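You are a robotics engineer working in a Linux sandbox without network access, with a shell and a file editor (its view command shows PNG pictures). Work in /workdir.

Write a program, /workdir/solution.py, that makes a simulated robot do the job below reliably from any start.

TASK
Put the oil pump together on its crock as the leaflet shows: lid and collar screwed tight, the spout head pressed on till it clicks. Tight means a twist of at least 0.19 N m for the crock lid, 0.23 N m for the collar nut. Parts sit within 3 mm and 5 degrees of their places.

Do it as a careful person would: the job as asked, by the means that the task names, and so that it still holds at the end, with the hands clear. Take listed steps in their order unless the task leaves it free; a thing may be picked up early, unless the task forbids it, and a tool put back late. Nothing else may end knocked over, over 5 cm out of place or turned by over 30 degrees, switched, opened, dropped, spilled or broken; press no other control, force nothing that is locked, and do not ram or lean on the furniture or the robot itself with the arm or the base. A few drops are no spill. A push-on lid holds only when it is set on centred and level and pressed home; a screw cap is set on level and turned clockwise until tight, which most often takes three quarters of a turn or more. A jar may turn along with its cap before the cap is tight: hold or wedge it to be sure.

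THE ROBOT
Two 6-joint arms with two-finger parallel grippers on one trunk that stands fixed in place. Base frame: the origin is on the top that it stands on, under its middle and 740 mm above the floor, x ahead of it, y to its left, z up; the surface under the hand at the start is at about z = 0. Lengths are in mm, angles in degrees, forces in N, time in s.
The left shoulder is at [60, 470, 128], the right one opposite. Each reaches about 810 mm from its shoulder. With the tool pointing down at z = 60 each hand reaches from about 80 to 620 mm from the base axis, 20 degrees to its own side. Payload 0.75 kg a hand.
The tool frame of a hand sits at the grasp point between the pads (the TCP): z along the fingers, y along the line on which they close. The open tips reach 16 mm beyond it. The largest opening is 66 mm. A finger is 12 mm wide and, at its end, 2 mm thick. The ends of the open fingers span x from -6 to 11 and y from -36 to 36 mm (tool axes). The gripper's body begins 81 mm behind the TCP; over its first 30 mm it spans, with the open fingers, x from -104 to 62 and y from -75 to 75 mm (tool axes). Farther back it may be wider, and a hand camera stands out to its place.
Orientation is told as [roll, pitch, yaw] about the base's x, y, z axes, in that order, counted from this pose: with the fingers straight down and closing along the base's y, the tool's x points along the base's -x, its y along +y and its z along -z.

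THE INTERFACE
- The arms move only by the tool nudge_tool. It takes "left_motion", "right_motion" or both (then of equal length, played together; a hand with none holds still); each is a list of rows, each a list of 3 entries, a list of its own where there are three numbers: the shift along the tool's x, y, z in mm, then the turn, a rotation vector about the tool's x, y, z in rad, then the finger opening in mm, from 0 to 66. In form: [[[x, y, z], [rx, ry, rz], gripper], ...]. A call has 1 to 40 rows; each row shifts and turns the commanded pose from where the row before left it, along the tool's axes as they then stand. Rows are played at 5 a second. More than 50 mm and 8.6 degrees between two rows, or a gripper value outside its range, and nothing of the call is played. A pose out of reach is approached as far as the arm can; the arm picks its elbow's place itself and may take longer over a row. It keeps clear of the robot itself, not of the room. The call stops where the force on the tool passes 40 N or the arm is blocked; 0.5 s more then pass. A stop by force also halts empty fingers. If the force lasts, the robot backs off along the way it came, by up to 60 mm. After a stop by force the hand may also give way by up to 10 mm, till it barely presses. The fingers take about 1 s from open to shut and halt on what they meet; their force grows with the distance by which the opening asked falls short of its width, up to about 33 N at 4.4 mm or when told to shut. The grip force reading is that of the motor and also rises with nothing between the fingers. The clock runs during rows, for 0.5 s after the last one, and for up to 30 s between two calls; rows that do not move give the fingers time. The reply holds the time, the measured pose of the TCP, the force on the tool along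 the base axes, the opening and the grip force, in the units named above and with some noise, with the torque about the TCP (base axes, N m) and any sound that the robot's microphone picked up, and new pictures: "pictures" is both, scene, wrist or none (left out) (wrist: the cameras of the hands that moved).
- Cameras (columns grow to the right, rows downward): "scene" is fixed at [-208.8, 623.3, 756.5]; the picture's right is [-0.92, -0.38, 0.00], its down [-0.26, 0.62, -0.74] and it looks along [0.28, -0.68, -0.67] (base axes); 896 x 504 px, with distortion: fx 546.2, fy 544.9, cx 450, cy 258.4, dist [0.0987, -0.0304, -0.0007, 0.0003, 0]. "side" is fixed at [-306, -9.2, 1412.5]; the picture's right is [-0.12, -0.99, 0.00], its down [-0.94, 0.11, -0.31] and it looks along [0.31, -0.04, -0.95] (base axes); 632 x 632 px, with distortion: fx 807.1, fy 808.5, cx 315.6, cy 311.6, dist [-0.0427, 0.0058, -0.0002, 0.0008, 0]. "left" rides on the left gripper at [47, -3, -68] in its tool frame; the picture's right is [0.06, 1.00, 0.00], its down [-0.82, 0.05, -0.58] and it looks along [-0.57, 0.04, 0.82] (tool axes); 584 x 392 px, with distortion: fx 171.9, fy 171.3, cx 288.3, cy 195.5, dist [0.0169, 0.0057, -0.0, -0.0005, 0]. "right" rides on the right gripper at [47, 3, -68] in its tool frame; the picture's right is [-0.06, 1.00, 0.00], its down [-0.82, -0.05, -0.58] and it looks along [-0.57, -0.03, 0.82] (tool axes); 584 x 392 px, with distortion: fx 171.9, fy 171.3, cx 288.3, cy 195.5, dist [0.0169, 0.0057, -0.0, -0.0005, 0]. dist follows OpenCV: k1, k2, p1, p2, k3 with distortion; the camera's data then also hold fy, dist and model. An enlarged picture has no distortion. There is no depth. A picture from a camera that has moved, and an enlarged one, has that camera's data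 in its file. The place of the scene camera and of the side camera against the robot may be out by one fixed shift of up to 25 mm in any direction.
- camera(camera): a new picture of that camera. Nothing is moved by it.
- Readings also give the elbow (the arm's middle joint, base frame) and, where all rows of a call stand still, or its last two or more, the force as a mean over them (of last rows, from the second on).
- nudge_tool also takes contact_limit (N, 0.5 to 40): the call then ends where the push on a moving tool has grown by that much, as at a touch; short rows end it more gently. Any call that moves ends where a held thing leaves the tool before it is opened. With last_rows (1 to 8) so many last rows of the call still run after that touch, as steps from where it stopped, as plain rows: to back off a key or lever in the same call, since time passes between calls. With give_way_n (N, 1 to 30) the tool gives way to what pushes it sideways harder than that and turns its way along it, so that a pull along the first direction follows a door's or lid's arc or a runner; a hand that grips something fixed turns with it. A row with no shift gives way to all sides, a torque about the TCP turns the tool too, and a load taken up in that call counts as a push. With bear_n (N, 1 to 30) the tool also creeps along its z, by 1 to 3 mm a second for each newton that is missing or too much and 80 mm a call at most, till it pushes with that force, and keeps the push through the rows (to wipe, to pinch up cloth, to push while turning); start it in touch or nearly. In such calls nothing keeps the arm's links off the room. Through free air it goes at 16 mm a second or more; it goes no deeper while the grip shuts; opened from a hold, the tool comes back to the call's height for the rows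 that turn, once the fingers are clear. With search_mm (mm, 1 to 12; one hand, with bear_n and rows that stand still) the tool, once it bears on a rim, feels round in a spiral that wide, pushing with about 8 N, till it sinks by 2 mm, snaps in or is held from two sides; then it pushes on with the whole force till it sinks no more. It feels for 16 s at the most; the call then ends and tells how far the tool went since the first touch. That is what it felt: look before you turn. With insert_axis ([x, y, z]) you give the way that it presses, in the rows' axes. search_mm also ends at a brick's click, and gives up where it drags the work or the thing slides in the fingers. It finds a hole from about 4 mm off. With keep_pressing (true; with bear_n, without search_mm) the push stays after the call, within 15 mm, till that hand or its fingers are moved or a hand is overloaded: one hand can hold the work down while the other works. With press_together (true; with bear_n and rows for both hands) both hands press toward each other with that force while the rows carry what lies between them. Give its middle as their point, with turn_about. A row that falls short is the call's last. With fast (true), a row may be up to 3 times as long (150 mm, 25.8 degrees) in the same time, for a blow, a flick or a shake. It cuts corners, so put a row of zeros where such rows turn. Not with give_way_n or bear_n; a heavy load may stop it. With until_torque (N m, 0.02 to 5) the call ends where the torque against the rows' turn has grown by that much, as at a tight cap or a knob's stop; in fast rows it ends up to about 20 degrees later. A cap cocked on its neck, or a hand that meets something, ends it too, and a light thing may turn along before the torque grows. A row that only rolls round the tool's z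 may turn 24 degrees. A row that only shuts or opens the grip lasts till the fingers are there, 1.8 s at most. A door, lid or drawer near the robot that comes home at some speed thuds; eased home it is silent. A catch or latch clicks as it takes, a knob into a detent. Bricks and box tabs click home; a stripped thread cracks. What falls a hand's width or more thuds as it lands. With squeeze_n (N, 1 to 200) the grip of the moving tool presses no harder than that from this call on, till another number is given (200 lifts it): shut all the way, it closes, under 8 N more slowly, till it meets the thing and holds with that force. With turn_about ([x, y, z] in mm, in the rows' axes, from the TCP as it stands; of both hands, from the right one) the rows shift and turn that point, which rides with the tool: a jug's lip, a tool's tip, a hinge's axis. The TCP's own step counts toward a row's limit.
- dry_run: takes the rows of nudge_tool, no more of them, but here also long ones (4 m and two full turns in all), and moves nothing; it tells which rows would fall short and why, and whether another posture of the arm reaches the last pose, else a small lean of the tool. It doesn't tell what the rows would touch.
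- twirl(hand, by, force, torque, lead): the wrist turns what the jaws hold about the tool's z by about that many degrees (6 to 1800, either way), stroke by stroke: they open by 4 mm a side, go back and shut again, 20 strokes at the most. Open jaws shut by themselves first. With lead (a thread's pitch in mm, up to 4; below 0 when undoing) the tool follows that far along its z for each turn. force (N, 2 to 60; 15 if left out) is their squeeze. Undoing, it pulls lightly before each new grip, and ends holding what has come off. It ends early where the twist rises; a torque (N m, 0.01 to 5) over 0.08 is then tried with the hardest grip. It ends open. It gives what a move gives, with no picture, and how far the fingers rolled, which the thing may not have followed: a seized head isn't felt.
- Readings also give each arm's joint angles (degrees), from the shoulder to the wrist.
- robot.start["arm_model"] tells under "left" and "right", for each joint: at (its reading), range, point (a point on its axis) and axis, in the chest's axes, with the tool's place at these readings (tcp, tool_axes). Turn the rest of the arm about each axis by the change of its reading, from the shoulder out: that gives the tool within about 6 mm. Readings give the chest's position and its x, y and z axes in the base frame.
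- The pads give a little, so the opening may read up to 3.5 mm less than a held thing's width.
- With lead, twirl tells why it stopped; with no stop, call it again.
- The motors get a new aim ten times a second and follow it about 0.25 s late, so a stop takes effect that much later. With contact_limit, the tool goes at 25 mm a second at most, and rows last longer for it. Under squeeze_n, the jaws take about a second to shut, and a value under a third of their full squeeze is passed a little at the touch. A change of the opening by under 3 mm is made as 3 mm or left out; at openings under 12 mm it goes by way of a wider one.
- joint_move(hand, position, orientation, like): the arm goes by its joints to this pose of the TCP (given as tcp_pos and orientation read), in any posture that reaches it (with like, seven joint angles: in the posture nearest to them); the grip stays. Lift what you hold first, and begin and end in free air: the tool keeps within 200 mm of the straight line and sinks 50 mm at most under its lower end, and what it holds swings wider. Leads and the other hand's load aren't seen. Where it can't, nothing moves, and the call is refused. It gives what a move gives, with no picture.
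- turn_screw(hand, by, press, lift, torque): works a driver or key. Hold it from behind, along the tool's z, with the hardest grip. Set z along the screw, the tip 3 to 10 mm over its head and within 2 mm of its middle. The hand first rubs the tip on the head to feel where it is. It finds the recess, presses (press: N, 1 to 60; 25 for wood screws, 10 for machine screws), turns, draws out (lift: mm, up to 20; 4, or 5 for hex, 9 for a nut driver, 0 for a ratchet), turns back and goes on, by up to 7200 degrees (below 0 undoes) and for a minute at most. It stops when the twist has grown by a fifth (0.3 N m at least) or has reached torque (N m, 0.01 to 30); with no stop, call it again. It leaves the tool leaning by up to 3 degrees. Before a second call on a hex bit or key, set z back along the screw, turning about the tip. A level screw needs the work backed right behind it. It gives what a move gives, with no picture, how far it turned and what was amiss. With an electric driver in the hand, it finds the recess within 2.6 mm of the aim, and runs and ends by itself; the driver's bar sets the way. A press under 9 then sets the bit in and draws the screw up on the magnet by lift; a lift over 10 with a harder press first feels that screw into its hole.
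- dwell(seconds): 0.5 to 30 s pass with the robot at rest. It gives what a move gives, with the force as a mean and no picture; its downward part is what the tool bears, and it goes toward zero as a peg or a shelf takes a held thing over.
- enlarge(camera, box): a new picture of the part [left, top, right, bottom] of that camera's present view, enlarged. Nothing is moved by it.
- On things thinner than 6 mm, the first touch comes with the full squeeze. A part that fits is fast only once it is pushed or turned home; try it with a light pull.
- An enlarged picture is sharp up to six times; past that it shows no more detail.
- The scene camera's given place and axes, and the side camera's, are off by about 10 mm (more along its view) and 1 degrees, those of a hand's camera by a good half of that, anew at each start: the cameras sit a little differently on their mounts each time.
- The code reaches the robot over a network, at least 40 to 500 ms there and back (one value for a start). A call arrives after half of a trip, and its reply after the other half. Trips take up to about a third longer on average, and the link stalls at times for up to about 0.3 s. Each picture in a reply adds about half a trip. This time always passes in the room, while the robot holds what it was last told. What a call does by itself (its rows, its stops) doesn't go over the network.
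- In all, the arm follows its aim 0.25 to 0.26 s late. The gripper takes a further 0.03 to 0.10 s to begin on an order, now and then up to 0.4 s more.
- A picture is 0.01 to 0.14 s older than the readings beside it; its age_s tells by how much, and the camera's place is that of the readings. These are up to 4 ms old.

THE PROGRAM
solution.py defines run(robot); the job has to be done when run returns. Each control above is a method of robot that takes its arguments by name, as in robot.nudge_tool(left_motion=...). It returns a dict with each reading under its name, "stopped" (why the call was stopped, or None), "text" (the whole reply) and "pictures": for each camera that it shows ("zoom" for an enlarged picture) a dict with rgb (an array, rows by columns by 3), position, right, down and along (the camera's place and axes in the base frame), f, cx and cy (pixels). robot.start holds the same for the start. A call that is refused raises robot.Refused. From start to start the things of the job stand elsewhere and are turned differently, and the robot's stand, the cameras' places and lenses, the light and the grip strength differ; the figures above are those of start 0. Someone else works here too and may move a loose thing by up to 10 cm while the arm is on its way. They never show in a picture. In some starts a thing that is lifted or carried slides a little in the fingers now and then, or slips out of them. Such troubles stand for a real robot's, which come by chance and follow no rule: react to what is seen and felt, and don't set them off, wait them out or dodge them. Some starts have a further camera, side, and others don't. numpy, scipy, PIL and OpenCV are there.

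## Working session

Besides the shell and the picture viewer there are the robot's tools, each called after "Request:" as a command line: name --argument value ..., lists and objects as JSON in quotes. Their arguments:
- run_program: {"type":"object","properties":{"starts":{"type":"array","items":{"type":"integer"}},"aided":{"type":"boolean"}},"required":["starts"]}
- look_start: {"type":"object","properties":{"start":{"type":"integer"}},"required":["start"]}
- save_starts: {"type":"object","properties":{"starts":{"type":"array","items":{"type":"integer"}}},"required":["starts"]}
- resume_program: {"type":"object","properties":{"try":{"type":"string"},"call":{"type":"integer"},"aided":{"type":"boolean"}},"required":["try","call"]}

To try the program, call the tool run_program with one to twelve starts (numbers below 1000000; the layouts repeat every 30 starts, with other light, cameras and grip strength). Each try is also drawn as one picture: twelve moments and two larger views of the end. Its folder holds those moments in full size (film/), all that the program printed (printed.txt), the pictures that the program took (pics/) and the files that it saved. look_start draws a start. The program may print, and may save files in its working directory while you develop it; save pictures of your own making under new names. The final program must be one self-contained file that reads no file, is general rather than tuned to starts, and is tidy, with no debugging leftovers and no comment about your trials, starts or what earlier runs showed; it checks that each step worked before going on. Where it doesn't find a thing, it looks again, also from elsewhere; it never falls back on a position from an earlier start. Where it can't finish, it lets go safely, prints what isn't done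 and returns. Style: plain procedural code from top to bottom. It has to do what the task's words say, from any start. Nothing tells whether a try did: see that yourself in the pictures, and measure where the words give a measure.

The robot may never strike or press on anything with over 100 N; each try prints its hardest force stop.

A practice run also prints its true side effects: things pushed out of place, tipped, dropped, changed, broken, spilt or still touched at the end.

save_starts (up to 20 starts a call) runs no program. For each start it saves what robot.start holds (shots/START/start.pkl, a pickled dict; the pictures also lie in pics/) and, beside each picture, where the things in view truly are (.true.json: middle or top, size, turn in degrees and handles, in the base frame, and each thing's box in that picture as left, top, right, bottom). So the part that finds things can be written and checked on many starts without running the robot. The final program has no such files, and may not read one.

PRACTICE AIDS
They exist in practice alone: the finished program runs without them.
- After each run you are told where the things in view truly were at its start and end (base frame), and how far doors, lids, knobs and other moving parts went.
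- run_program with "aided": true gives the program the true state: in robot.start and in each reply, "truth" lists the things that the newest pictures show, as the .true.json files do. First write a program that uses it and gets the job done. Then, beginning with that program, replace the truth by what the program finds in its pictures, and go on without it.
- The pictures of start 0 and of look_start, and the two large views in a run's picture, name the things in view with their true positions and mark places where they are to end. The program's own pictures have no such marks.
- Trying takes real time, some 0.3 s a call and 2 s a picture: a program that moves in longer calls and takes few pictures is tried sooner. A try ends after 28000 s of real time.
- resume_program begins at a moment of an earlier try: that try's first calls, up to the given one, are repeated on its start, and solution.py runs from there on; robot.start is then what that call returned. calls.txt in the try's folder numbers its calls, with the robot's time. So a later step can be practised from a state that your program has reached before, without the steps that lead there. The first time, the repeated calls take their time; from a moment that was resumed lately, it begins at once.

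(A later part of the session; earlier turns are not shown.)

```bash
cd /workdir && ls && wc -l src/*.py && cat ed.py && cat build.py
```

```text
__pycache__
b2.py
b3.py
b4.py
bore.py
build.py
cal6.pkl
camfit.py
camfit1.pkl
camfit3.pkl
dev.py
drop.py
drop2.py
e1.py
e2.py
e3.py
e4.py
e5.py
e6.py
e7.py
ed.py
ex.py
final_046.py
fing.pkl
fitlab.py
full.py
kinfit.py
lib.py
meas.py
mont.py
off.py
pics
pics.py
pl.py
raw.py
res.py
runs
sh.py
sheet.py
shots
sim1.py
solution.py
src
src_bak1
src_bak10
src_bak11
src_bak2
src_bak3
src_bak4
src_bak5
src_bak6
src_bak7
src_bak8
src_bak9
start0
t.py
t10.py
t11.py
t12.py
t13.py
t14.py
t15.py
t16.py
t17.py
t18.py
t19.py
t2.py
t20.py
t21.py
t22.py
t23.py
t24.py
t25.py
t26.py
t27.py
t28.py
t3.py
t30.py
t31.py
t32.py
t33.py
t34.py
t35.py
t36.py
t37.py
t38.py
t39.py
t4.py
t40.py
t41.py
t42.py
t43.py
t44.py
t45.py
t46.py
t47.py
t48.py
t49.py
t5.py
t50.py
t51.py
t52.py
t53.py
t6.py
t7.py
t8.py
t9.py
tab.py
v
  155 src/a_geo.py
  301 src/b_view.py
  123 src/c_shapes.py
   88 src/d_calib.py
  161 src/d_find.py
  204 src/e_move.py
  137 src/f_look.py
  183 src/g_plan.py
  118 src/h_job.py
  134 src/i_stack.py
  260 src/j_build.py
 1864 total
import glob
def sub(old,new,count=1):
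    hits=[f for f in sorted(glob.glob('/workdir/src/*.py')) if old in open(f).read()]
    assert len(hits)==1,(len(hits),old[:70])
    s=open(hits[0]).read(); assert s.count(old)==count,(s.count(old),old[:70])
    open(hits[0],'w').write(s.replace(old,new))
import glob
open('/workdir/lib.py','w').write(''.join(open(f).read() for f in sorted(glob.glob('/workdir/src/*.py'))))
```

```bash
cd /workdir && cat src/a_geo.py src/e_move.py
```

```text
import re

import cv2
import numpy as np
from scipy.spatial.transform import Rotation

UP = np.array([0.0, 0.0, 1.0])
SIDE = {"left": 1, "right": -1}
OTHER = {"left": "right", "right": "left"}


class Mishap(Exception):
    """A step that did not work."""


# ---------------------------------------------------------------- geometry

def unit(v):
    return np.asarray(v, float) / (np.linalg.norm(v, axis=-1, keepdims=True) + 1e-12)


def angle(a, b):
    return np.degrees(np.arccos(np.clip(unit(a) @ unit(b), -1, 1)))


def heading(degrees):
    return np.array([np.cos(np.radians(degrees)), np.sin(np.radians(degrees)), 0.0])


def bearing(v):
    return np.degrees(np.arctan2(v[1], v[0]))


def wrap(degrees):
    return (degrees + 180) % 360 - 180


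def frame(position=(0, 0, 0), rotation=None):
    pose = np.eye(4)
    pose[:3, 3] = position
    if rotation is not None:
        pose[:3, :3] = rotation
    return pose


def turn(vector):
    """The rotation matrix of a rotation vector in degrees."""
    return cv2.Rodrigues(np.radians(np.asarray(vector, float)))[0]


def turn_of(rotation):
    return np.degrees(Rotation.from_matrix(rotation).as_rotvec())


def turn_onto(a, b):
    """The shortest rotation that takes direction a to direction b."""
    return turn(unit(np.cross(a, b)) * angle(a, b))


def step(six):
    """A pose from a rotation vector and a shift."""
    return frame(six[3:6], turn(six[:3]))


def step_of(pose):
    return np.r_[turn_of(pose[:3, :3]), pose[:3, 3]]


def inverse(pose):
    return np.linalg.inv(pose)


def carry(pose, points):
    return np.asarray(points, float) @ pose[:3, :3].T + pose[:3, 3]


def shifted(pose, shift):
    return frame(shift) @ pose


def pointing(z, x):
    """Axes with the given z, and with x as near to the given one as can be."""
    z = unit(z)
    y = unit(np.cross(z, x))
    return np.c_[np.cross(y, z), y, z]


def tool_down(position, yaw, lean=0.0):
    """A tool pose with the fingers down, turned by yaw; lean tips them toward the camera's side."""
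    return frame(position, turn([0, 0, yaw]) @ turn([0, 180 + lean, 0]))


# ---------------------------------------------------------------- arm kinematics

def make_arm(start, hand):
    """The state of one arm: its geometry, its calibration and what it was last told."""
    model = start["arm_model"][hand]
    points = np.array(model["point"], float)
    upper, fore = points[3] - points[1], points[5] - points[3]
    picture = start["pictures"][hand]
    arm = {"name": hand, "side": SIDE[hand], "grip": 66.0, "load": None, "cast": np.zeros(3, np.float32),
           "shoulder": points[1] + start["chest position"],
           "links": np.linalg.norm([upper, fore, model["tcp"] - points[5]], axis=1),
           "crook": angle(upper, UP) * np.sign(upper[:2] @ fore[:2]) - model["at"][1],
           "limits": np.array(model["range"], float)[[0, 1, 3, 4, 5, 6]],
           "lag": np.zeros(6), "offsets": np.zeros(6), "mount_error": np.zeros(6), "bias": np.zeros(3)}
    arm["lens"] = {"focal": picture["f"], "centre": np.array([picture["cx"], picture["cy"]]), "dist": None,
                   "size": np.array(picture["rgb"].shape[1::-1])}
    note_readings(arm, start)
    arm["mount"] = inverse(arm["read"]) @ camera_pose(picture)
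    return arm


def note_readings(arm, reply):
    hand = arm["name"]
    rotation = Rotation.from_euler("xyz", reply[hand + "_orientation"], degrees=True).as_matrix()
    arm["read"] = frame(reply[hand + "_tcp_pos"] - arm["bias"], rotation @ turn([0, 180, 0]))
    arm["joints"] = joints_for(arm, arm["read"], np.array(reply[hand + "_joint angles"])[[0, 1, 3, 4, 5, 6]])
    arm["width"] = reply[hand + "_gripper_width"]
    arm["force"] = np.array(reply[hand + "_force"], float)


def arm_points(arm, joints):
    """The elbow, the wrist and the tool's pose at these joint angles."""
    mirror = -arm["side"]
    upper, fore, hand = arm["links"]
    base = turn([0, 0, mirror * joints[0]])
    forearm = base @ turn([0, joints[1] + joints[2], 0])
    elbow = arm["shoulder"] + upper * (base @ turn([0, joints[1] + arm["crook"], 0]))[:, 2]
    wrist = elbow + fore * forearm[:, 2]
    tool = forearm @ turn([0, 0, mirror * joints[3]]) @ turn([0, joints[4], 0]) @ turn([0, 0, mirror * joints[5]])
    return elbow, wrist, frame(wrist + hand * tool[:, 2], tool)


def joints_for(arm, pose, near=None):
    """The joint angles for a tool pose, with the wrist bent down unless near says otherwise."""
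    mirror = -arm["side"]
    upper, fore, hand = arm["links"]
    wrist = pose[:3, 3] - hand * pose[:3, 2] - arm["shoulder"]
    reach = np.linalg.norm(wrist)
    corner = np.degrees(np.arccos(np.clip([(upper ** 2 + reach ** 2 - fore ** 2) / (2 * upper * reach),
                                           (reach ** 2 - upper ** 2 - fore ** 2) / (2 * upper * fore)], -1, 1)))
    lift = angle(wrist, UP) - corner[0] - arm["crook"]
    bend = corner[1] + arm["crook"]
    rest = (turn([0, 0, bearing(wrist)]) @ turn([0, lift + bend, 0])).T @ pose[:3, :3]
    joints = np.array([mirror * bearing(wrist), lift, bend, mirror * bearing(rest[:, 2]), angle(rest[:, 2], UP),
                       mirror * bearing([-rest[2, 0], rest[2, 1]])])
    if near is not None and abs(wrap(joints[3] - near[3])) > 90:
        joints[3:] = wrap(joints[3] + 180), -joints[4], wrap(joints[5] + 180)
    return joints


def true_tool(arm, joints=None):
    """Where the tool truly is at these readings of the joints."""
    return arm_points(arm, (arm["joints"] if joints is None else joints) + arm["offsets"])[2]


# ---------------------------------------------------------------- moving the arms

FRICTION = np.array([0.08, 0.45, 0.14, 0.05, 0.06, 0.08])
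RELUCTANCE = np.array([0.5, 1.0, 0.5, 0.5, 0.5, 0.1])
TOOL = np.eye(4)


def reading_for(arm, pose):
    """The joint readings at which the tool truly has this pose."""
    return joints_for(arm, pose) - arm["offsets"]


def row(change, grip):
    return [change[:3, 3].tolist(), np.radians(turn_of(change[:3, :3])).tolist(), float(grip)]


def pause(arm, count):
    return [row(TOOL, arm["grip"])] * count


def rows_through(arm, goals, pace=35, swing=8):
    """Rows along straight lines through these true poses, turning the way that the joints allow."""
    rows, joints, here = [], arm["joints"], arm["read"]
    for goal in goals:
        final = reading_for(arm, goal)
        begin, end = here[:3, 3], arm_points(arm, final)[2][:3, 3]
        turns = [arm_points(arm, joints + share * (final - joints))[2][:3, :3] for share in np.linspace(0, 1, 17)]
        sweep = 16 * max(np.linalg.norm(turn_of(a.T @ b)) for a, b in zip(turns, turns[1:]))
        count = int(max(np.linalg.norm(end - begin) / pace, sweep / swing)) + 1
        for share in np.arange(1, count + 1) / count:
            pose = frame(begin + share * (end - begin), arm_points(arm, joints + share * (final - joints))[2][:3, :3])
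            rows.append(row(inverse(here) @ pose, arm["grip"]))
            here = pose
        arm["lag"] = np.clip(arm["lag"] + final - joints, -FRICTION, FRICTION)
        joints = final
    return rows


def load_pose(arm):
    return true_tool(arm) @ arm["load"]["held"]


def unload(world, arm):
    """Notes where the held part has left the hand; gives its name."""
    name = arm["load"]["name"]
    world["things"][name], world["last seen"][name] = load_pose(arm), centre_of(name, load_pose(arm))
    arm["load"] = None
    return name


def play(world, rows, **options):
    """Plays rows for one hand or both, in as many calls as it takes; ends at the first stop."""
    count = max(map(len, rows.values()))
    rows = {hand: own + pause(world["arms"][hand], count - len(own)) for hand, own in rows.items()}
    for first in range(0, count, 40):
        reply = world["robot"].nudge_tool(pictures="none", **options,
                                          **{hand + "_motion": own[first:first + 40] for hand, own in rows.items()})
        world["clicked"] |= bool(re.search("heard:.*(snap|click)", reply["text"]))
        for arm in world["arms"].values():
            note_readings(arm, reply)
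        for arm in world["arms"].values():
            if arm["load"] and arm["width"] < arm["load"]["width"] / 2:
                raise Mishap(f"the {unload(world, arm)} slipped out of the fingers")
        if reply["stopped"]:
            break
    return reply


def move(world, arm, *goals, pace=35):
    """Takes the tool through these poses; it comes to rest some millimetres off the last."""
    reply = play(world, {arm["name"]: rows_through(arm, goals, pace) + pause(arm, 1)})
    if reply["stopped"] or np.linalg.norm(miss(arm, goals[-1], TOOL)[3:]) > 30:
        raise Mishap(f"the {arm['name']} hand did not get where it was sent ({reply['stopped']})")


def jog(world, arm, change):
    """Turns the joints by a little; each joint's aim is first taken through its band of friction."""
    change = change / max(1, np.abs(change).sum() / 6, np.abs(change[:3]).sum() / 2.5)
    lag = np.where(np.abs(change) > 0.04, np.sign(change) * FRICTION, 0.7 * arm["lag"])
    aim, before = change + lag - arm["lag"], arm["joints"]
    reply = play(world, {arm["name"]: [row(inverse(arm["read"]) @ arm_points(arm, before + aim)[2], arm["grip"])]
                         + pause(arm, 1)})
    moved = arm["joints"] - before
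    arm["lag"] = np.where(np.abs(moved) > 0.15, np.sign(moved) * FRICTION, np.clip(lag + change - moved, -FRICTION, FRICTION))
    return reply


def miss(arm, goal, held, joints=None):
    """How far a frame that rides with the tool is from its goal: a turn and a shift, in the goal's axes."""
    return step_of(inverse(goal) @ true_tool(arm, joints) @ held)


def correction(arm, goal, held, along):
    """The small change of the joints that best takes a frame on the tool to its goal."""
    error, slack = miss(arm, goal, held), np.array([0.5, 0.5, 1.0, 0.15, 0.15, along / 2])
    slopes = np.array([miss(arm, goal, held, arm["joints"] + 0.01 * axis) - error for axis in np.eye(6)]).T * 100
    scaled = np.vstack([slopes / slack[:, None], np.diag(RELUCTANCE)])
    return -np.linalg.lstsq(scaled, np.r_[error / slack, np.zeros(6)], rcond=None)[0]


def settle(world, arm, goal, held, across, along):
    """Creeps up on a goal until it is met within about so many mm across and along the goal's z."""
    for count in range(-int(np.linalg.norm(miss(arm, goal, held)) / 5), 12):
        error = miss(arm, goal, held)
        if max(np.hypot(*error[3:5]) / across, abs(error[5]) / along, np.abs(error[:3]).max() / 1.5) < 1 + max(count, 0) / 10:
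            return
        if jog(world, arm, correction(arm, goal, held, along))["stopped"] or arm["force"][2] > 18:
            jog(world, arm, -correction(arm, goal, held, along))
            break
    if np.linalg.norm(miss(arm, goal, held)[3:]) > 2 + 2 * along:
        raise Mishap(f"the {arm['name']} hand does not come to rest where it should")


def glide(world, arm, begin, end, held, stride):
    """Creeps along the line between two poses; where something is in the way, it eases off and gives False."""
    way = end[:3, 3] - begin[:3, 3]
    count = max(1, int(np.ceil(np.linalg.norm(way) / stride)))
    for left in np.arange(count)[::-1] / count:
        goal = shifted(end, -left * way)
        stopped = jog(world, arm, correction(arm, goal, held, 0.8))["stopped"]
        error = (goal - true_tool(arm) @ held)[:3, 3]
        behind, aside = error @ unit(way), np.linalg.norm(np.cross(error, unit(way)))
        if stopped or (way[2] < 0 and (max(arm["force"][2], 4) + 1.5 * behind > 16 or aside > 4.5)):
            jog(world, arm, -correction(arm, goal, held, 0.8))
            return False
    return True


def rise(world, arm, height):
    """Lifts the tool straight up, with next to no drift."""
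    glide(world, arm, true_tool(arm), shifted(true_tool(arm), height * UP), TOOL, 6)


def lift_off(world, arm, height):
    """Lifts the tool in long strides, which also take up what is left of a push."""
    goal = lifted(arm, true_tool(arm), true_tool(arm)[2, 3] + height)
    for _ in range(3):
        if true_tool(arm)[2, 3] < goal[2, 3] - height / 2:
            play(world, {arm["name"]: rows_through(arm, [goal], 10) + pause(arm, 1)})


def set_grip(world, arm, opening, squeeze=200):
    arm["grip"] = opening
    play(world, {arm["name"]: pause(arm, 3)}, squeeze_n=squeeze)


def ceiling(arm, tool):
    """The greatest height at which the arm reaches a tool pose that is moved straight up or down."""
    wrist = tool[:3, 3] - arm["links"][2] * tool[:3, 2] - arm["shoulder"]
    return tool[2, 3] - wrist[2] + np.sqrt(max((arm["links"][:2].sum() - 10) ** 2 - wrist[:2] @ wrist[:2], 0))


def lifted(arm, tool, height):
    """A tool pose moved straight up to a height, or as far as the arm's length and its wrist allow."""
    poses = (shifted(tool, gain * UP) for gain in np.arange(min(height, ceiling(arm, tool)) - tool[2, 3], 0, -4))
    return next((pose for pose in poses if reading_for(arm, pose)[4] < arm["limits"][4, 1] - 3), tool)


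def tallest(world):
    return max(around(name, pose)[:, 2].max() for name, pose in world["things"].items() if "drums" in SHAPES[name])


def raised(arm, tool, height):
    """A tool pose lifted to a height, or as near as the arm reaches; it leans less if the wrist needs that."""
    options = []
    for share in (0, 0.3, 0.6, 1):
        pose = lifted(arm, frame(tool[:3, 3], turn(share * turn_of(turn_onto(tool[:3, 2], -UP))) @ tool[:3, :3]), height)
        options.append((max(strain(arm, pose), 6) + share, pose))
    return min(options, key=lambda option: option[0])[1] if height > tool[2, 3] + 20 else options[0][1]


def travel(world, arm, goal):
    """Takes the hand and its load up, across above everything, and down to a pose."""
    ends = true_tool(arm), goal
    points = around(arm["load"]["name"], arm["load"]["held"]) if arm["load"] else FINGER
    hanging = max(-(points @ pose[2, :3]).min() for pose in ends)
    for extra in range(0, 200, 30):
        corners = [raised(arm, pose, max(210, tallest(world) + hanging + 32) + extra) for pose in ends]
        line = np.linspace(corners[0][:3, 3], corners[1][:3, 3], 30) - hanging * UP
        gaps = {name: off_thing(line, name, pose).min() for name, pose in world["things"].items()}
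        if gaps["leaflet"] > (60 if arm["load"] else 45) and min(gaps.values()) > 20:
            break
    move(world, arm, *corners, goal, pace=25 if arm["load"] else 35)


def mirrored(arm, position, angles):
    """A pose that is given for the left hand, for either hand."""
    side = arm["side"]
    rotation = Rotation.from_euler("xyz", np.multiply(angles, [side, 1, side]), degrees=True).as_matrix()
    return frame(np.multiply(position, [1, side, 1]), rotation @ turn([0, 180, 0]))


def park(world, arm):
    """Takes a hand out of the other's way."""
    rest = mirrored(arm, (220, 320, 270), (0, 0, -45))
    if np.linalg.norm(miss(arm, rest, TOOL)[3:]) > 30:
        travel(world, arm, rest)


def outward(arm, point):
    """The yaw of the tool at this place when the wrist is not rolled."""
    return bearing(point - arm["shoulder"])
```

```bash
cd /workdir && cat src/f_look.py src/g_plan.py
```

```text
# ---------------------------------------------------------------- looking

SURVEY = [((260, 180, 300), (0, 0, -45)), ((190, 260, 290), (0, 0, 0)), ((250, 370, 300), (0, 0, -60)),
          ((170, 330, 270), (0, 0, -90)), ((120, 220, 260), (0, 0, -150)), ((40, 230, 300), (0, 0, -100)),
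          ((60, 190, 310), (0, 0, -20)), ((160, 220, 250), (25, 0, -45)), ((170, 170, 250), (0, -20, 0)),
          ((170, 200, 250), (0, 0, -90)), ((170, 200, 250), (0, 20, -60))]
WIDE = (120, 0, 464, 230)


def look(world, arm, box):
    reply = world["robot"].enlarge(camera=arm["name"], box=[int(round(edge)) for edge in box])
    return make_view(reply["pictures"]["zoom"], arm)


def look_at(world, arm, points):
    """An enlarged picture from a hand's camera that holds these points of the room."""
    lens = arm["lens"]
    pixels = project(lens, carry(inverse(true_tool(arm) @ camera_on_tool(arm)), points))
    low, high = np.clip([pixels.min(0), pixels.max(0)], 0, lens["size"])
    size = lens["size"] * np.clip(((high - low) / lens["size"]).max(), 1 / 6, 1)
    corner = np.clip((low + high - size) / 2, 0, lens["size"] - size)
    return look(world, arm, np.r_[corner, corner + size])


def survey(world):
    """Takes both hands over their sides of the table; returns the pictures."""
    arms, views = world["arms"].values(), []
    for arm in arms:
        arm["grip"] = 66
    play(world, {arm["name"]: rows_through(arm, [mirrored(arm, (260, 200, 290), (0, 0, 0))]) for arm in arms})
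    for position, angles in SURVEY:
        play(world, {arm["name"]: rows_through(arm, [mirrored(arm, position, angles)]) + pause(arm, 2) for arm in arms})
        views += [look(world, arm, WIDE) for arm in arms]
    return views


def go_over(world, arm, point, height, roll=0, short=0):
    """Takes the open hand over a point, as near to that height as it reaches and short of it by so much."""
    park(world, world["arms"][OTHER[arm["name"]]])
    out = heading(outward(arm, point))
    if np.hypot(*(point - world["things"]["crock"][:3, 3])[:2]) < 140:
        height = max(height, tallest(world) + 55)
    for distance in np.arange(np.clip((point - arm["shoulder"]) @ out - short, 190, 525), 180, -10):
        tool = tool_down(arm["shoulder"] * [1, 1, 0] + distance * out + height * UP, bearing(out) + roll)
        if off_robot(carry(tool, BODY)).min() > 20:
            break
    arm["grip"] = 66
    travel(world, arm, shifted(tool, min(ceiling(arm, tool) - height, 0) * UP))


def look_around(world, arm, point):
    """Wide pictures of a place on the table from three sides."""
    views = []
    for roll, short in ((0, 90), (70, 50), (-70, 50)):
        go_over(world, arm, point, 290, roll, short)
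        views.append(look(world, arm, WIDE))
    return views


def moved_to_seal(view, pose):
    """The pose of a lying rod, shifted to where the view shows the red seal on its piston."""
    shifts = np.array([(x, y, 0.0) for x in range(-30, 31) for y in range(-30, 31)])
    red = mean_over([view], "red", carry(pose, 7.5 * UP) + 8 * UP + shifts)
    return shifted(pose, np.average(shifts, 0, red ** 4 + 1e-9))


def close_fits(world, view, name, pose):
    """Scores and poses for a thing that a close view may show at about this pose, or leaning, or turned over."""
    fits, starts = [], [(0.1 * (name == "collar" and is_lying(pose)), pose)]
    if name == "spring":
        fits.append(fit_coil(world, view, pose))
        eye, centre = eye_pose(view)[:3, 3], centre_of(name, fits[0][1])
        starts = [(0, frame(centre + (eye - centre) * 14 / (eye - centre)[2] - 25.5 * UP) if is_lying(pose) else pose)]
    elif name in ("barrel", "rod") and is_lying(pose):
        starts += [(0.1, pose @ other) for other in (frame(8 * UP), frame(-8 * UP), end_for_end(name))]
        if name == "rod":
            fits += [fit_resting(world, [view], name, moved_to_seal(view, pose), [4, 3, 2, 1, 0.7][k:]) for k in (0, 2)]
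    elif name in ("barrel", "rod"):
        starts += [(0.1, frame(pose[:3, 3], turn(22 * heading(degrees)))) for degrees in range(0, 360, 45)]
    elif name in ("collar", "spout"):
        starts.append((0.1 + starts[0][0], pose @ end_for_end(name)))
    for doubt, start in starts:
        slide, _ = refit([view], [(name, start)], frame(start[:3, 3]), [0.01] * 3 + [5, 5, 0.05], [8, 6, 4, 2])
        for guess, reaches in ((slide @ start, [2, 1, 0.7]), (start, [8, 6, 4, 3, 2, 1, 0.7])):
            score, fitted = fit_resting(world, [view], name, guess, reaches)
            fits.append((score - doubt, fitted))
    return fits


def confirm(world, arm, name, pose):
    """Looks closely at where a thing is thought to be; notes its pose if it is there."""
    for _ in range(2):
        centre, reach = centre_of(name, pose), 50 if name == "spring" else 0
        ring = [centre + reach * heading(degrees) for degrees in ALL_ROUND]
        fits = close_fits(world, look_at(world, arm, np.vstack([around(name, pose, 15), ring])), name, pose)
        score, pose = max(fits, key=lambda fit: fit[0] - misplaced(world, name, fit[1]))
        if score < 0.3 or np.linalg.norm(centre_of(name, pose) - centre) < 10:
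            break
    if score > SEEN_LOOSE[name]:
        world["things"][name] = pose
    else:
        world["things"].pop(name, None)
    return name in world["things"]


def arm_for(world, name, point):
    """The arm that works on a thing at this place."""
    usual = world["arms"]["right" if name in ON_GREEN else "left"]
    return usual if point[1] * usual["side"] > -130 else world["arms"][OTHER[usual["name"]]]


def guesses(world, name, near):
    """Poses that a thing may have, from ever wider searches."""
    if name in world["things"]:
        yield world["things"][name]
    yield from search(world, look_around(world, arm_for(world, name, near), near), name, near, 180, {})[:3]
    for arm in world["arms"].values():
        park(world, arm)
    views = survey(world)
    for hand in sorted(SIDE, key=lambda hand: -SIDE[hand] * near[1]):
        yield from search(world, views_of(views, hand), name, np.array([200, 260 * SIDE[hand], 0]), 320, {})[:3]


def find(world, name):
    """Finds a loose thing; gives the arm whose hand is now over it."""
    near = world["last seen"][name]
    if near[2] > 90:
        world["things"].pop(name, None)
    for pose in guesses(world, name, near):
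        arm = arm_for(world, name, pose[:3, 3])
        go_over(world, arm, centre_of(name, pose), 210)
        if confirm(world, arm, name, pose):
            world["last seen"][name] = centre_of(name, world["things"][name])
            return arm
    raise Mishap(f"the {name} is nowhere to be seen")


# ---------------------------------------------------------------- planning

# How a part may be pinched: at which height of its axis, how far beyond the TCP, its width there and a price.
PINCHES = {"lid": [(28.5, 8, 54, 0), (28.5, 11, 54, 3)],
           "collar": [(13, 8, 50.4, 0), (14, 11, 50.4, 3)],
           "barrel": [(116, 5, 40, 0), (94, 6, 31.2, 2), (82, 6, 31.2, 4), (94, 12, 31.2, 6), (65, 12, 31.2, 14),
                      (35, 12, 31.2, 25)],
           "ball": [(9, 10, 18, 0), (9, 13, 18, 3)],
           "spring": [(44, 8, 23, 0), (44, 11, 23, 1), (46, 13, 23, 4), (30, 12, 23, 12)],
           "rod": [(82, 8, 12, 0), (82, 13, 12, 3), (60, 13, 12, 12), (44, 13, 12, 18), (27, 13, 12, 25)],
           "spout": [(24.5, 4, 44, 0), (24.5, 11, 44, 4), (7, 11, 35.4, 10)]}
# The same for pinches along the axis: the spring by its ends, an overturned lid by its edge.
END_PINCHES = {"spring": [(26, 12, 51, 10)], "lid": [(9, 47, 18, 10)]}
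BODY = np.array([(x, y, -81) for x in range(-44, 39, 20) for y in range(-75, 76, 25)]
                + [(x, y, z) for x in np.linspace(-104, 62, 8) for y in (-27, 27) for z in (-88, -169)]
                + [(62, y, -62) for y in (-21, 21)]
                + [50 * heading(degrees) + z * UP for degrees in range(0, 360, 45) for z in (-130, -220)])
HOPELESS = 200


def finger_points(opening):
    """Points on the edges of both fingers, in the tool's frame."""
    edges = np.vstack([FINGER[:4] + share * (FINGER[4:] - FINGER[:4]) for share in (0, 0.1, 0.2, 0.35, 0.5, 0.75, 1)])
    one = np.vstack([edges, (edges[::2] + edges[1::2]) / 2]) + [0, opening / 2, 0]
    return np.vstack([one, one * [1, -1, 1]])


def crowding(things, tools, points, wanted):
    """For each tool pose, a price for these points of the hand having less than the wanted room."""
    points = np.einsum("nij,kj->nki", tools[:, :3, :3], points) + tools[:, None, :3, 3]
    gaps = [points[..., 2], off_robot(points, 12)] + [off_thing(points, name, pose) for name, pose in things.items()]
    lacking = np.maximum(1 - np.min(gaps, 2) / wanted, 0)
    return (10 * lacking ** 2 + 60 * lacking ** 8 + HOPELESS * (lacking > 1)).sum(0)


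def strain(arm, tool):
    """A price for the arm's posture at this pose of the tool."""
    joints = reading_for(arm, tool)
    spare = arm["links"][:2].sum() - np.linalg.norm(tool[:3, 3] - arm["links"][2] * tool[:3, 2] - arm["shoulder"])
    leeway = np.min([joints - arm["limits"][:, 0], arm["limits"][:, 1] - joints], 0)
    if spare < 4 or leeway.min() < 6 or ceiling(arm, tool) < 180:
        return HOPELESS
    excess = np.maximum([(joints[2] - 145) / 5, (40 - joints[4]) / 10, (16 - leeway[4]) / 5, (25 - spare) / 10], 0)
    return (joints[3] / 60) ** 2 + (joints[5] / 150) ** 2 + excess @ excess


def can_reach(world, arm, tool):
    """Asks the robot whether it would come down to this pose, with a little to spare beside its own base."""
    tool = shifted(tool, -4 * heading(outward(arm, tool[:3, 3])))
    rows = rows_through(dict(arm), [shifted(tool, (210 - tool[2, 3]) * UP), backed(tool, 55), tool], 150, 30)
    return arm["name"] + " hand would fall short" not in world["robot"].dry_run(**{arm["name"] + "_motion": rows})


def backed(tool, distance):
    return tool @ frame(-distance * UP)


def beside(name, pose, held):
    """A pose of a held part from which the hand's camera sees past it to where it would be in this pose."""
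    camera_side = unit((carry(pose @ inverse(held), [62, 0, -68]) - pose[:3, 3]) * [1, 1, 0])
    return shifted(pose, 8 * UP - (SHAPES[name]["bounds"][0] + 12) * camera_side)


def blindness(arm, name, held):
    """A price for the hand's camera not having the opening in view, or a finger or the flange hiding the part's foot."""
    camera = inverse(held) @ camera_on_tool(arm)
    pixel = project(arm["lens"], carry(inverse(beside(name, TOOL, held) @ camera), -30 * UP))
    if not 10 < pixel[1] < arm["lens"]["size"][1] - 10 or abs(held[1, 2]) > 0.7:
        return HOPELESS
    return 25 * (name == "barrel" and np.hypot(*camera[:2, 3]) < 30)


def others_than(world, name):
    return {other: pose for other, pose in world["things"].items() if other != name}


def plan_entry(world, arm, name, held):
    """How to hold a part just over the opening that it goes into; gives a price and the part's pose."""
    yaws = [SPOUT_YAW] if name == "spout" else ALL_ROUND
    poses = np.array([frame(mouth_for(world, name) + HOVER * UP, turn([0, 0, yaw])) for yaw in yaws])
    tools, asides = poses @ inverse(held), np.array([beside(name, pose, held) for pose in poses]) @ inverse(held)
    prices = np.max([crowding(others_than(world, name), at, BODY, 20) for at in (shifted(tools, -15 * UP), asides)], 0)
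    prices += [strain(arm, tool) + strain(arm, aside) for tool, aside in zip(tools, asides)]
    return prices.min() + blindness(arm, name, held), poses[prices.argmin()]


def free_spot(world, arm):
    """The roomiest place near the middle of the board on an arm's side."""
    name = BOARD_OF[arm["name"]]
    board = world["things"][name]
    spots = carry(board, [(x, y, BOARD_TOP) for x in range(-60, 61, 15) for y in range(-40, 41, 10)])
    room = [off_others(world, spots + 5 * UP, None)]
    room += [np.linalg.norm(spots - carry(board, [x, y, 0]), axis=1) + 30 for x, y, _, _ in SHAPES[name]["holders"]]
    return spots[np.min(room, 0).argmax()]


def rest_options(world, arm, name, grasp, route):
    """The poses in which a held part may be set down on the board in the way that route names, and a price for each.

    A lid that is held by its edge is set down tipped, and settles by itself."""
    held, others = grasp["held"], others_than(world, name)
    attitude = {"upright": np.eye(3), "tipped": turn(35 * unit(np.cross(UP, held[2, :3]))),
                "lying": pointing(held[:3, 2] * held[2, 2] - UP, held[:3, 2]).T @ held[:3, :3]}[route]
    poses = np.array([frame(rotation=turn([0, 0, yaw]) @ attitude) @ inverse(middle_of(name)) for yaw in ALL_ROUND])
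    height = -around(name, poses[0])[:, 2].min()
    poses = shifted(poses, free_spot(world, arm) + height * UP)
    tools = poses @ inverse(held)
    prices = crowding(others, shifted(poses, 8 * UP), around(name, TOOL), 8) + crowding(others, tools, BODY, 20)
    prices += crowding(others, tools, finger_points(grasp["opening"]), 3) + [strain(arm, tool) for tool in tools]
    return poses, prices + (route == "lying") * max(height - SHAPES[name]["bounds"][0], 0)


def grasp_options(world, arm, name):
    """The ways to grasp a part, each with a price for how it suits the part, the arm and the room around it."""
    things, options = world["things"], []
    pose = things[name]
    ends = [TOOL, end_for_end(name)] if name == "spring" and is_lying(pose) else [TOOL]
    for height, depth, width, price in PINCHES[name] + END_PINCHES.get(name, []):
        endwise = (height, depth, width, price) not in PINCHES[name]
        leans = [90] if endwise else range(-156, 157, 12) if is_lying(pose) else range(-48, 73, 12)
        ways = [(end, spin, lean) for end in ends for spin in ALL_ROUND for lean in leans
                if (pose @ end @ tool_down(UP, spin, lean))[2, 2] < -0.3]
        if not ways:
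            continue
        leans = np.array([lean for _, _, lean in ways])
        offset = step([0, 0, 90 * endwise, 0, 0, 0]) @ frame([-1 if name in TWIST else -3, 0, -depth])
        grasps = [tool_down(height * UP, spin, lean) @ offset for _, spin, lean in ways]
        tools = np.array([pose @ end @ grasp for (end, _, _), grasp in zip(ways, grasps)])
        tilts = np.degrees(np.arccos(np.clip(-tools[:, 2, 2], -1, 1)))
        prices = price + (tilts / 30) ** 2 + (leans / np.where(leans > 0, 30, 20)) ** 2 + 10 * tools[:, 2, 1] ** 2
        prices += (4 if name in TWIST else 2) * (leans != 0)
        prices += crowding(things, tools, BODY, 20) + crowding(things, backed(tools, 55), BODY, 20)
        prices += crowding(things, tools, finger_points(width + 2), 3)
        openings = np.minimum([width + 24, width + 12], 66)
        rooms = np.array([extra + sum(crowding(things, backed(tools, back), finger_points(opening), 6) for back in (0, 25))
                          for opening, extra in zip(openings, (0, 2))])
        prices += rooms.min(0)
        for k in np.nonzero(prices < HOPELESS)[0]:
            price = prices[k] + strain(arm, tools[k]) + strain(arm, backed(tools[k], 55))
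            price += sum(doubt for tool, doubt in world["tried"] if np.linalg.norm(step_of(inverse(tool) @ tools[k])) < 25)
            options.append({"price": price, "tool": tools[k], "held": inverse(grasps[k]), "end": ways[k][0],
                            "height": height, "width": width, "opening": openings[rooms[:, k].argmin()]})
    return sorted((option for option in options if option["price"] < HOPELESS), key=lambda option: option["price"])


def plan_route(world, arm, name, grasp, detours):
    """Where a part can go from a grasp, and at what price: "straight" to its place, or first onto the board."""
    prices = {"straight": plan_entry(world, arm, name, grasp["held"])[0]}
    for route, extra in (("upright", 15), ("tipped" if name == "lid" else "lying", 30 + 20 * detours)):
        if min(prices.values()) > extra and (route == "upright" or is_lying(world["things"][name])):
            prices[route] = extra + rest_options(world, arm, name, grasp, route)[1].min()
    return min((price, route) for route, price in prices.items())


def plan_grasp(world, arm, name, detours):
    """The best grasp that the arm can reach; its price is hopeless if there is none."""
    options = grasp_options(world, arm, name)
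    for first in range(0, min(len(options), 400), 80):
        batch = options[first:first + 80]
        for option in batch:
            price, option["route"] = plan_route(world, arm, name, option, detours)
            option["price"] += price
        for option in sorted(batch, key=lambda option: option["price"])[:50]:
            if option["price"] < HOPELESS and can_reach(world, arm, option["tool"]):
                return option
    return {"price": HOPELESS}


def plan_rest(world, arm, name, route):
    """The pose in which to set the held part down, so that it is easily taken up again."""
    choices = []
    for pose, price in list(zip(*rest_options(world, arm, name, arm["load"], route)))[::3 if route == "lying" else 1]:
        if route == "lying" and price < HOPELESS:
            then = dict(world, things=world["things"] | {name: pose})
            price += min([option["price"] + plan_route(then, arm, name, option, 9)[0]
                          for option in grasp_options(then, arm, name)[:20]] + [100])
        choices.append((price, pose))
    price, pose = min(choices, key=lambda choice: choice[0])
    if price > HOPELESS:
        raise Mishap(f"there is no room to set the {name} down")
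    return pose
```

```bash
cd /workdir && cat src/h_job.py src/i_stack.py
```

```text
# ---------------------------------------------------------------- handling the parts

def check_grip(arm, name, width):
    if not width - 5 < arm["width"] < width + 1:
        raise Mishap(f"the fingers did not close on the {name}")


def check_place(world, arm, name):
    """Takes a last look at a part before it is grasped; gives its pose.

    Seen at a slant, a lying spring shows its ends poorly, so only its shift sideways is taken from this look."""
    things = world["things"]
    before = things[name]
    if not confirm(world, arm, name, before):
        raise Mishap(f"the {name} is no longer where it was")
    shift, axis = centre_of(name, things[name]) - centre_of(name, before), before[:3, 2]
    if name == "spring" and is_lying(before) and np.linalg.norm(shift) < 15 and angle(axis, things[name][:3, 2]) < 20:
        things[name] = shifted(before, (shift - axis * (shift @ axis)) * [1, 1, 0])
    if np.linalg.norm(step_of(inverse(before @ middle_of(name)) @ things[name] @ middle_of(name))) > 12:
        raise Mishap(f"the {name} has moved")
    return things[name]


def take(world, arm, name, plan):
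    """Grasps a part as planned and lifts it a little."""
    things, arm["grip"] = world["things"], plan["opening"]
    world["tried"].append((plan["tool"], 4))
    travel(world, arm, backed(plan["tool"], 55))
    pose = check_place(world, arm, name) @ plan["end"]
    tool = pose @ inverse(plan["held"])
    settle(world, arm, backed(tool, 40), TOOL, 3, 6)
    if not (glide(world, arm, backed(tool, 40), backed(tool, 8), TOOL, 6) and glide(world, arm, backed(tool, 8), tool, TOOL, 3)):
        world["tried"].append((plan["tool"], 20))
        world["stack seen by"] = None
        raise Mishap(f"something is in the way of the fingers at the {name}")
    for higher in (0, 2, 4):
        settle(world, arm, backed(tool, higher), TOOL, 1.0, 1.0)
        set_grip(world, arm, 0, SQUEEZE[name])
        if arm["width"] < plan["width"] + 1:
            break
        set_grip(world, arm, plan["opening"])
    check_grip(arm, name, plan["width"])
    held = inverse(true_tool(arm)) @ pose
    held[1, 3] -= carry(held, plan["height"] * UP)[1]
    arm["load"] = dict(plan, name=name, held=held, grasped=held, home=pose)
    del things[name]
    rise(world, arm, 24)


def let_go(world, arm):
    """Opens the fingers and takes them up off the part."""
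    opening = arm["load"]["opening"]
    unload(world, arm)
    set_grip(world, arm, opening)
    rise(world, arm, 30)


def see_load(arm, view):
    """Finds how the held part sits in the fingers, in which it may have slid or swung.

    The spring's coil shows its distance poorly, so its axis is taken to pass where it was pinched."""
    load, tool = arm["load"], true_tool(arm, view["joints"])
    shape, held, about, deviations = load["name"], load["held"], TOOL, [1, 4, 2, 2, 0.5, 2]
    if shape == "ball":
        shape, deviations = "held ball", [0.01] * 3 + [2, 0.1, 2]
    elif shape == "spring":
        held, deviations = load["grasped"], [1, 4, 0.01, 0.01, 0.5, 2]
        about = frame(carry(held, load["height"] * UP), pointing(held[:3, 2], np.cross([0, 1, 0.01], held[:3, 2])))
    fits = []
    for swing, slide in [(0, 0)] + [(swing, slide) for swing in (0, -20, -10, 10, 20) for slide in (0, 7)]:
        pose = tool @ frame(8 * UP) @ step([0, swing, 0, 0, 0, slide - 8]) @ held
        reaches = [2, 1, 0.5] if len(fits) == 1 else [6, 4, 3, 2, 1, 0.5]
        change, support = refit([view], [(shape, pose)], tool @ about, deviations, reaches)
        fits.append((support - 0.05 * bool(swing or slide), change @ pose))
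        if max(fit[0] for fit in fits[:2]) > 0.6:
            break
    load["held"] = inverse(tool) @ max(fits, key=lambda fit: fit[0])[1]


def put_down(world, arm, pose):
    """Sets the held part down in this pose and takes the hand away."""
    load = arm["load"]
    travel(world, arm, shifted(pose, 40 * UP) @ inverse(load["held"]))
    see_load(arm, look_at(world, arm, around(load["name"], load_pose(arm), 10)))
    settle(world, arm, shifted(pose, 30 * UP), load["held"], 2, 4)
    if glide(world, arm, shifted(pose, 30 * UP), shifted(pose, 6 * UP), load["held"], 6):
        glide(world, arm, shifted(pose, 6 * UP), shifted(pose, -4 * UP), load["held"], 2)
    let_go(world, arm)


def choose_grasp(world, name, detours):
    """Finds a part; gives the arm and the grasp for it. The other arm steps in if it has a much easier grasp."""
    arm = find(world, name)
    plan, other = plan_grasp(world, arm, name, detours), world["arms"][OTHER[arm["name"]]]
    if plan["price"] > 35:
        park(world, arm)
        if plan_grasp(world, other, name, detours)["price"] < plan["price"] - 15:
            see_stack(world, other)
            go_over(world, other, centre_of(name, world["things"][name]), 210)
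            if not confirm(world, other, name, world["things"][name]):
                raise Mishap(f"the {other['name']} hand does not see the {name}")
            arm, plan = other, plan_grasp(world, other, name, detours)
    if plan["price"] >= HOPELESS:
        raise Mishap(f"there is no room to grasp the {name}")
    return arm, plan


def fetch(world, name):
    """Gets a part into a hand in a way that suits its place, by way of the board if need be; gives the arm."""
    for detours in range(4):
        arm, plan = choose_grasp(world, name, detours)
        take(world, arm, name, plan)
        if plan["route"] == "straight":
            return arm
        put_down(world, arm, plan_rest(world, arm, name, plan["route"]))
    raise Mishap(f"the {name} can't be held as its place needs")


# ---------------------------------------------------------------- watching the stack of parts on the crock

def mouth_for(world, name):
    """The middle of the top of what a part goes into or over."""
    return top_of(STEPS[name][1], world["things"][STEPS[name][1]])


def on_axis(world, height):
    """The point of the crock's axis at this height above its foot."""
    return world["things"]["crock"][:3, 3] + height * UP


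def seat_of(world, name):
    return frame(on_axis(world, STEPS[name][0]), turn([0, 0, SPOUT_YAW]))


def showing(world, but=None):
    """The things of the stack that can be seen, with their poses."""
    return [(name, world["things"][name]) for name in world["stack"] if name not in (*INSIDE, but)]


def move_stack(world, change):
    for name in world["stack"]:
        world["things"][name] = change @ world["things"][name]


def fit_stack(world, view, reaches, hiders=(), toppings=((),)):
    """Moves the stack to where a view shows it, with the best suited of these further parts; tells whether it does."""
    fits = []
    for shift in [TOOL] + [frame(0.8 * reaches[0] * heading(degrees)) for degrees in range(0, 360, 90)]:
        for topping in toppings:
            parts = [(name, shift @ pose) for name, pose in [*showing(world), *topping]]
            change, support = refit([view], parts, parts[0][1], [0.01] * 3 + [reaches[0]] * 2 + [2], reaches, hiders)
            fits.append((change @ shift, support))
        change, support = max(fits, key=lambda fit: fit[1])
        if support > 0.62:
            break
    if support > 0.48:
        move_stack(world, change)
        world["last seen"]["crock"] = on_axis(world, 0)
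    return support > 0.48


def see_stack(world, arm, newcomer=None):
    """Finds the stack with an empty hand; gives the picture. A newcomer is a part that may be on top of it."""
    things, before = world["things"], world["last seen"]["crock"]
    for guess in guesses(world, "lid" if "lid" in world["stack"] else "crock", before):
        move_stack(world, frame(np.r_[guess[:2, 3], 1] - on_axis(world, 0)))
        toppings = [[(newcomer, shifted(seat_of(world, newcomer), over * UP))] for over in (0, 8) if newcomer]
        go_over(world, arm, on_axis(world, 0), 215, short=20)
        view = look_at(world, arm, np.vstack([around(*thing, 12) for thing in sum(toppings, showing(world))]))
        if fit_stack(world, view, [12, 10, 8, 6, 4, 2, 1], (), [(), *toppings]):
            world["stack seen by"] = arm["name"]
            return view
        move_stack(world, frame(before - things["crock"][:3, 3]))
    raise Mishap("the crock is nowhere to be seen")


def light_on_rings(view, pose, height, radii):
    """The brightness all round some circles about a thing's axis."""
    rings = [[radius * heading(degrees) + height * UP for degrees in ALL_ROUND] for radius in radii]
    return mean_over([view], "log", carry(pose, rings)).mean(-1)


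def sign_in_barrel(world, arm, name):
    """Looks straight down the barrel; tells how clearly a part shows there, with 1 as the mark.

    The ball is light within a dark rim, where the empty seat is dark; the spring's top turn glints."""
    barrel = world["things"]["barrel"]
    over = top_of("barrel", barrel) + 65 * UP
    tool = tool_down(over, outward(arm, over) + 90 * arm["side"]) @ frame(arm["mount"][:3, 3] * [-1, -1, 0])
    travel(world, arm, tool)
    settle(world, arm, tool, TOOL, 2, 6)
    view = look_at(world, arm, around("barrel", barrel, 6))
    change, _ = refit([view], [("barrel", barrel)], barrel, [0.01] * 3 + [3, 3, 1], [4, 3, 2, 1], showing(world, "barrel"))
    flange = light_on_rings(view, change @ barrel, 120, np.arange(15.5, 18.5, 0.5))
    if np.ptp(np.percentile(flange[flange > 2.7], [4, 96])) > 0.3:
        raise Mishap("something sticks out of the barrel")
    if name == "ball":
        light = light_on_rings(view, change @ barrel, 12, np.arange(1, 13, 0.5))
        return (np.median(light[:7]) - np.percentile(light[12:], 10)) / 0.4
    light = light_on_rings(view, change @ barrel, 74, np.arange(7, 14, 0.25))
    return np.percentile((light[5:-5] - np.maximum(light[:-10], light[10:])).max(0), 75) / 0.3


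def turned_to_tube(view, pose):
    """The pose of an upright spout head, turned to where the view shows its red tube."""
    ways = np.array([heading(degrees) for degrees in range(0, 360, 2)])
    spokes = pose[:3, 3] + 26 * UP + ways[:, None] * np.arange(34, 68, 3)[:, None]
    return frame(pose[:3, 3], turn([0, 0, bearing(mean_over([view], "red", spokes).mean(1) ** 4 @ ways)]))


def is_on_stack(world, arm, name):
    """Looks whether a part is on the stack, at its seat or above it; if so, notes its pose.

    The white barrel shows few edges, so its flange must also stand out from the dark lid."""
    things, stack = world["things"], world["stack"]
    if name in stack:
        stack.remove(name)
    view = see_stack(world, arm, None if name in INSIDE else name)
    pose = seat_of(world, name)
    if name in INSIDE:
        there = sign_in_barrel(world, arm, name) > 1
    else:
        pose = turned_to_tube(view, pose) if name == "spout" else pose
        poses = [shifted(pose, height * UP) for height in (0, 4, 8, max(things[name][2, 3] - pose[2, 3], 12))]
        fits = [(*refit([view], [(name, pose)], pose, [2, 2, 4, 1, 1, 4], reaches, showing(world)), pose)
                for pose in poses for reaches in ([4, 3, 2, 1, 0.5], [1.5, 1, 0.5])]
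        change, support, pose = max(fits, key=lambda fit: fit[1] + 0.05 * (fit[2] is poses[0]))
        pose, there = change @ pose, support > SEEN_STACKED[name]
        if name == "barrel":
            flange, lid = light_on_rings(view, pose, 120, [16, 18]), light_on_rings(view, things["lid"], 18, [40, 45])
            there = there and np.median(flange) > np.median(lid) + 0.3
        if there:
            fit_stack(world, view, [2, 1], [(name, pose)])
    if there:
        things[name] = pose
        stack.append(name)
    return there


def off_seat(world, name):
    """How far a part of the stack is from its seat: a turn and a shift."""
    seat, pose = seat_of(world, name), world["things"][name]
    return np.r_[turn_of(turn_onto(UP, pose[:3, 2]))[:2], wrap(bearing(pose[:3, 0]) - SPOUT_YAW) * (name == "spout"),
                 (pose - seat)[:3, 3]]


def is_home(world, name):
    error = off_seat(world, name)
    height = 1.5 if name == "spout" and not world["clicked"] else 7 if name == "rod" else 3.5
    return np.abs(error[:3]).max() < 4 and abs(error[5]) < height
```

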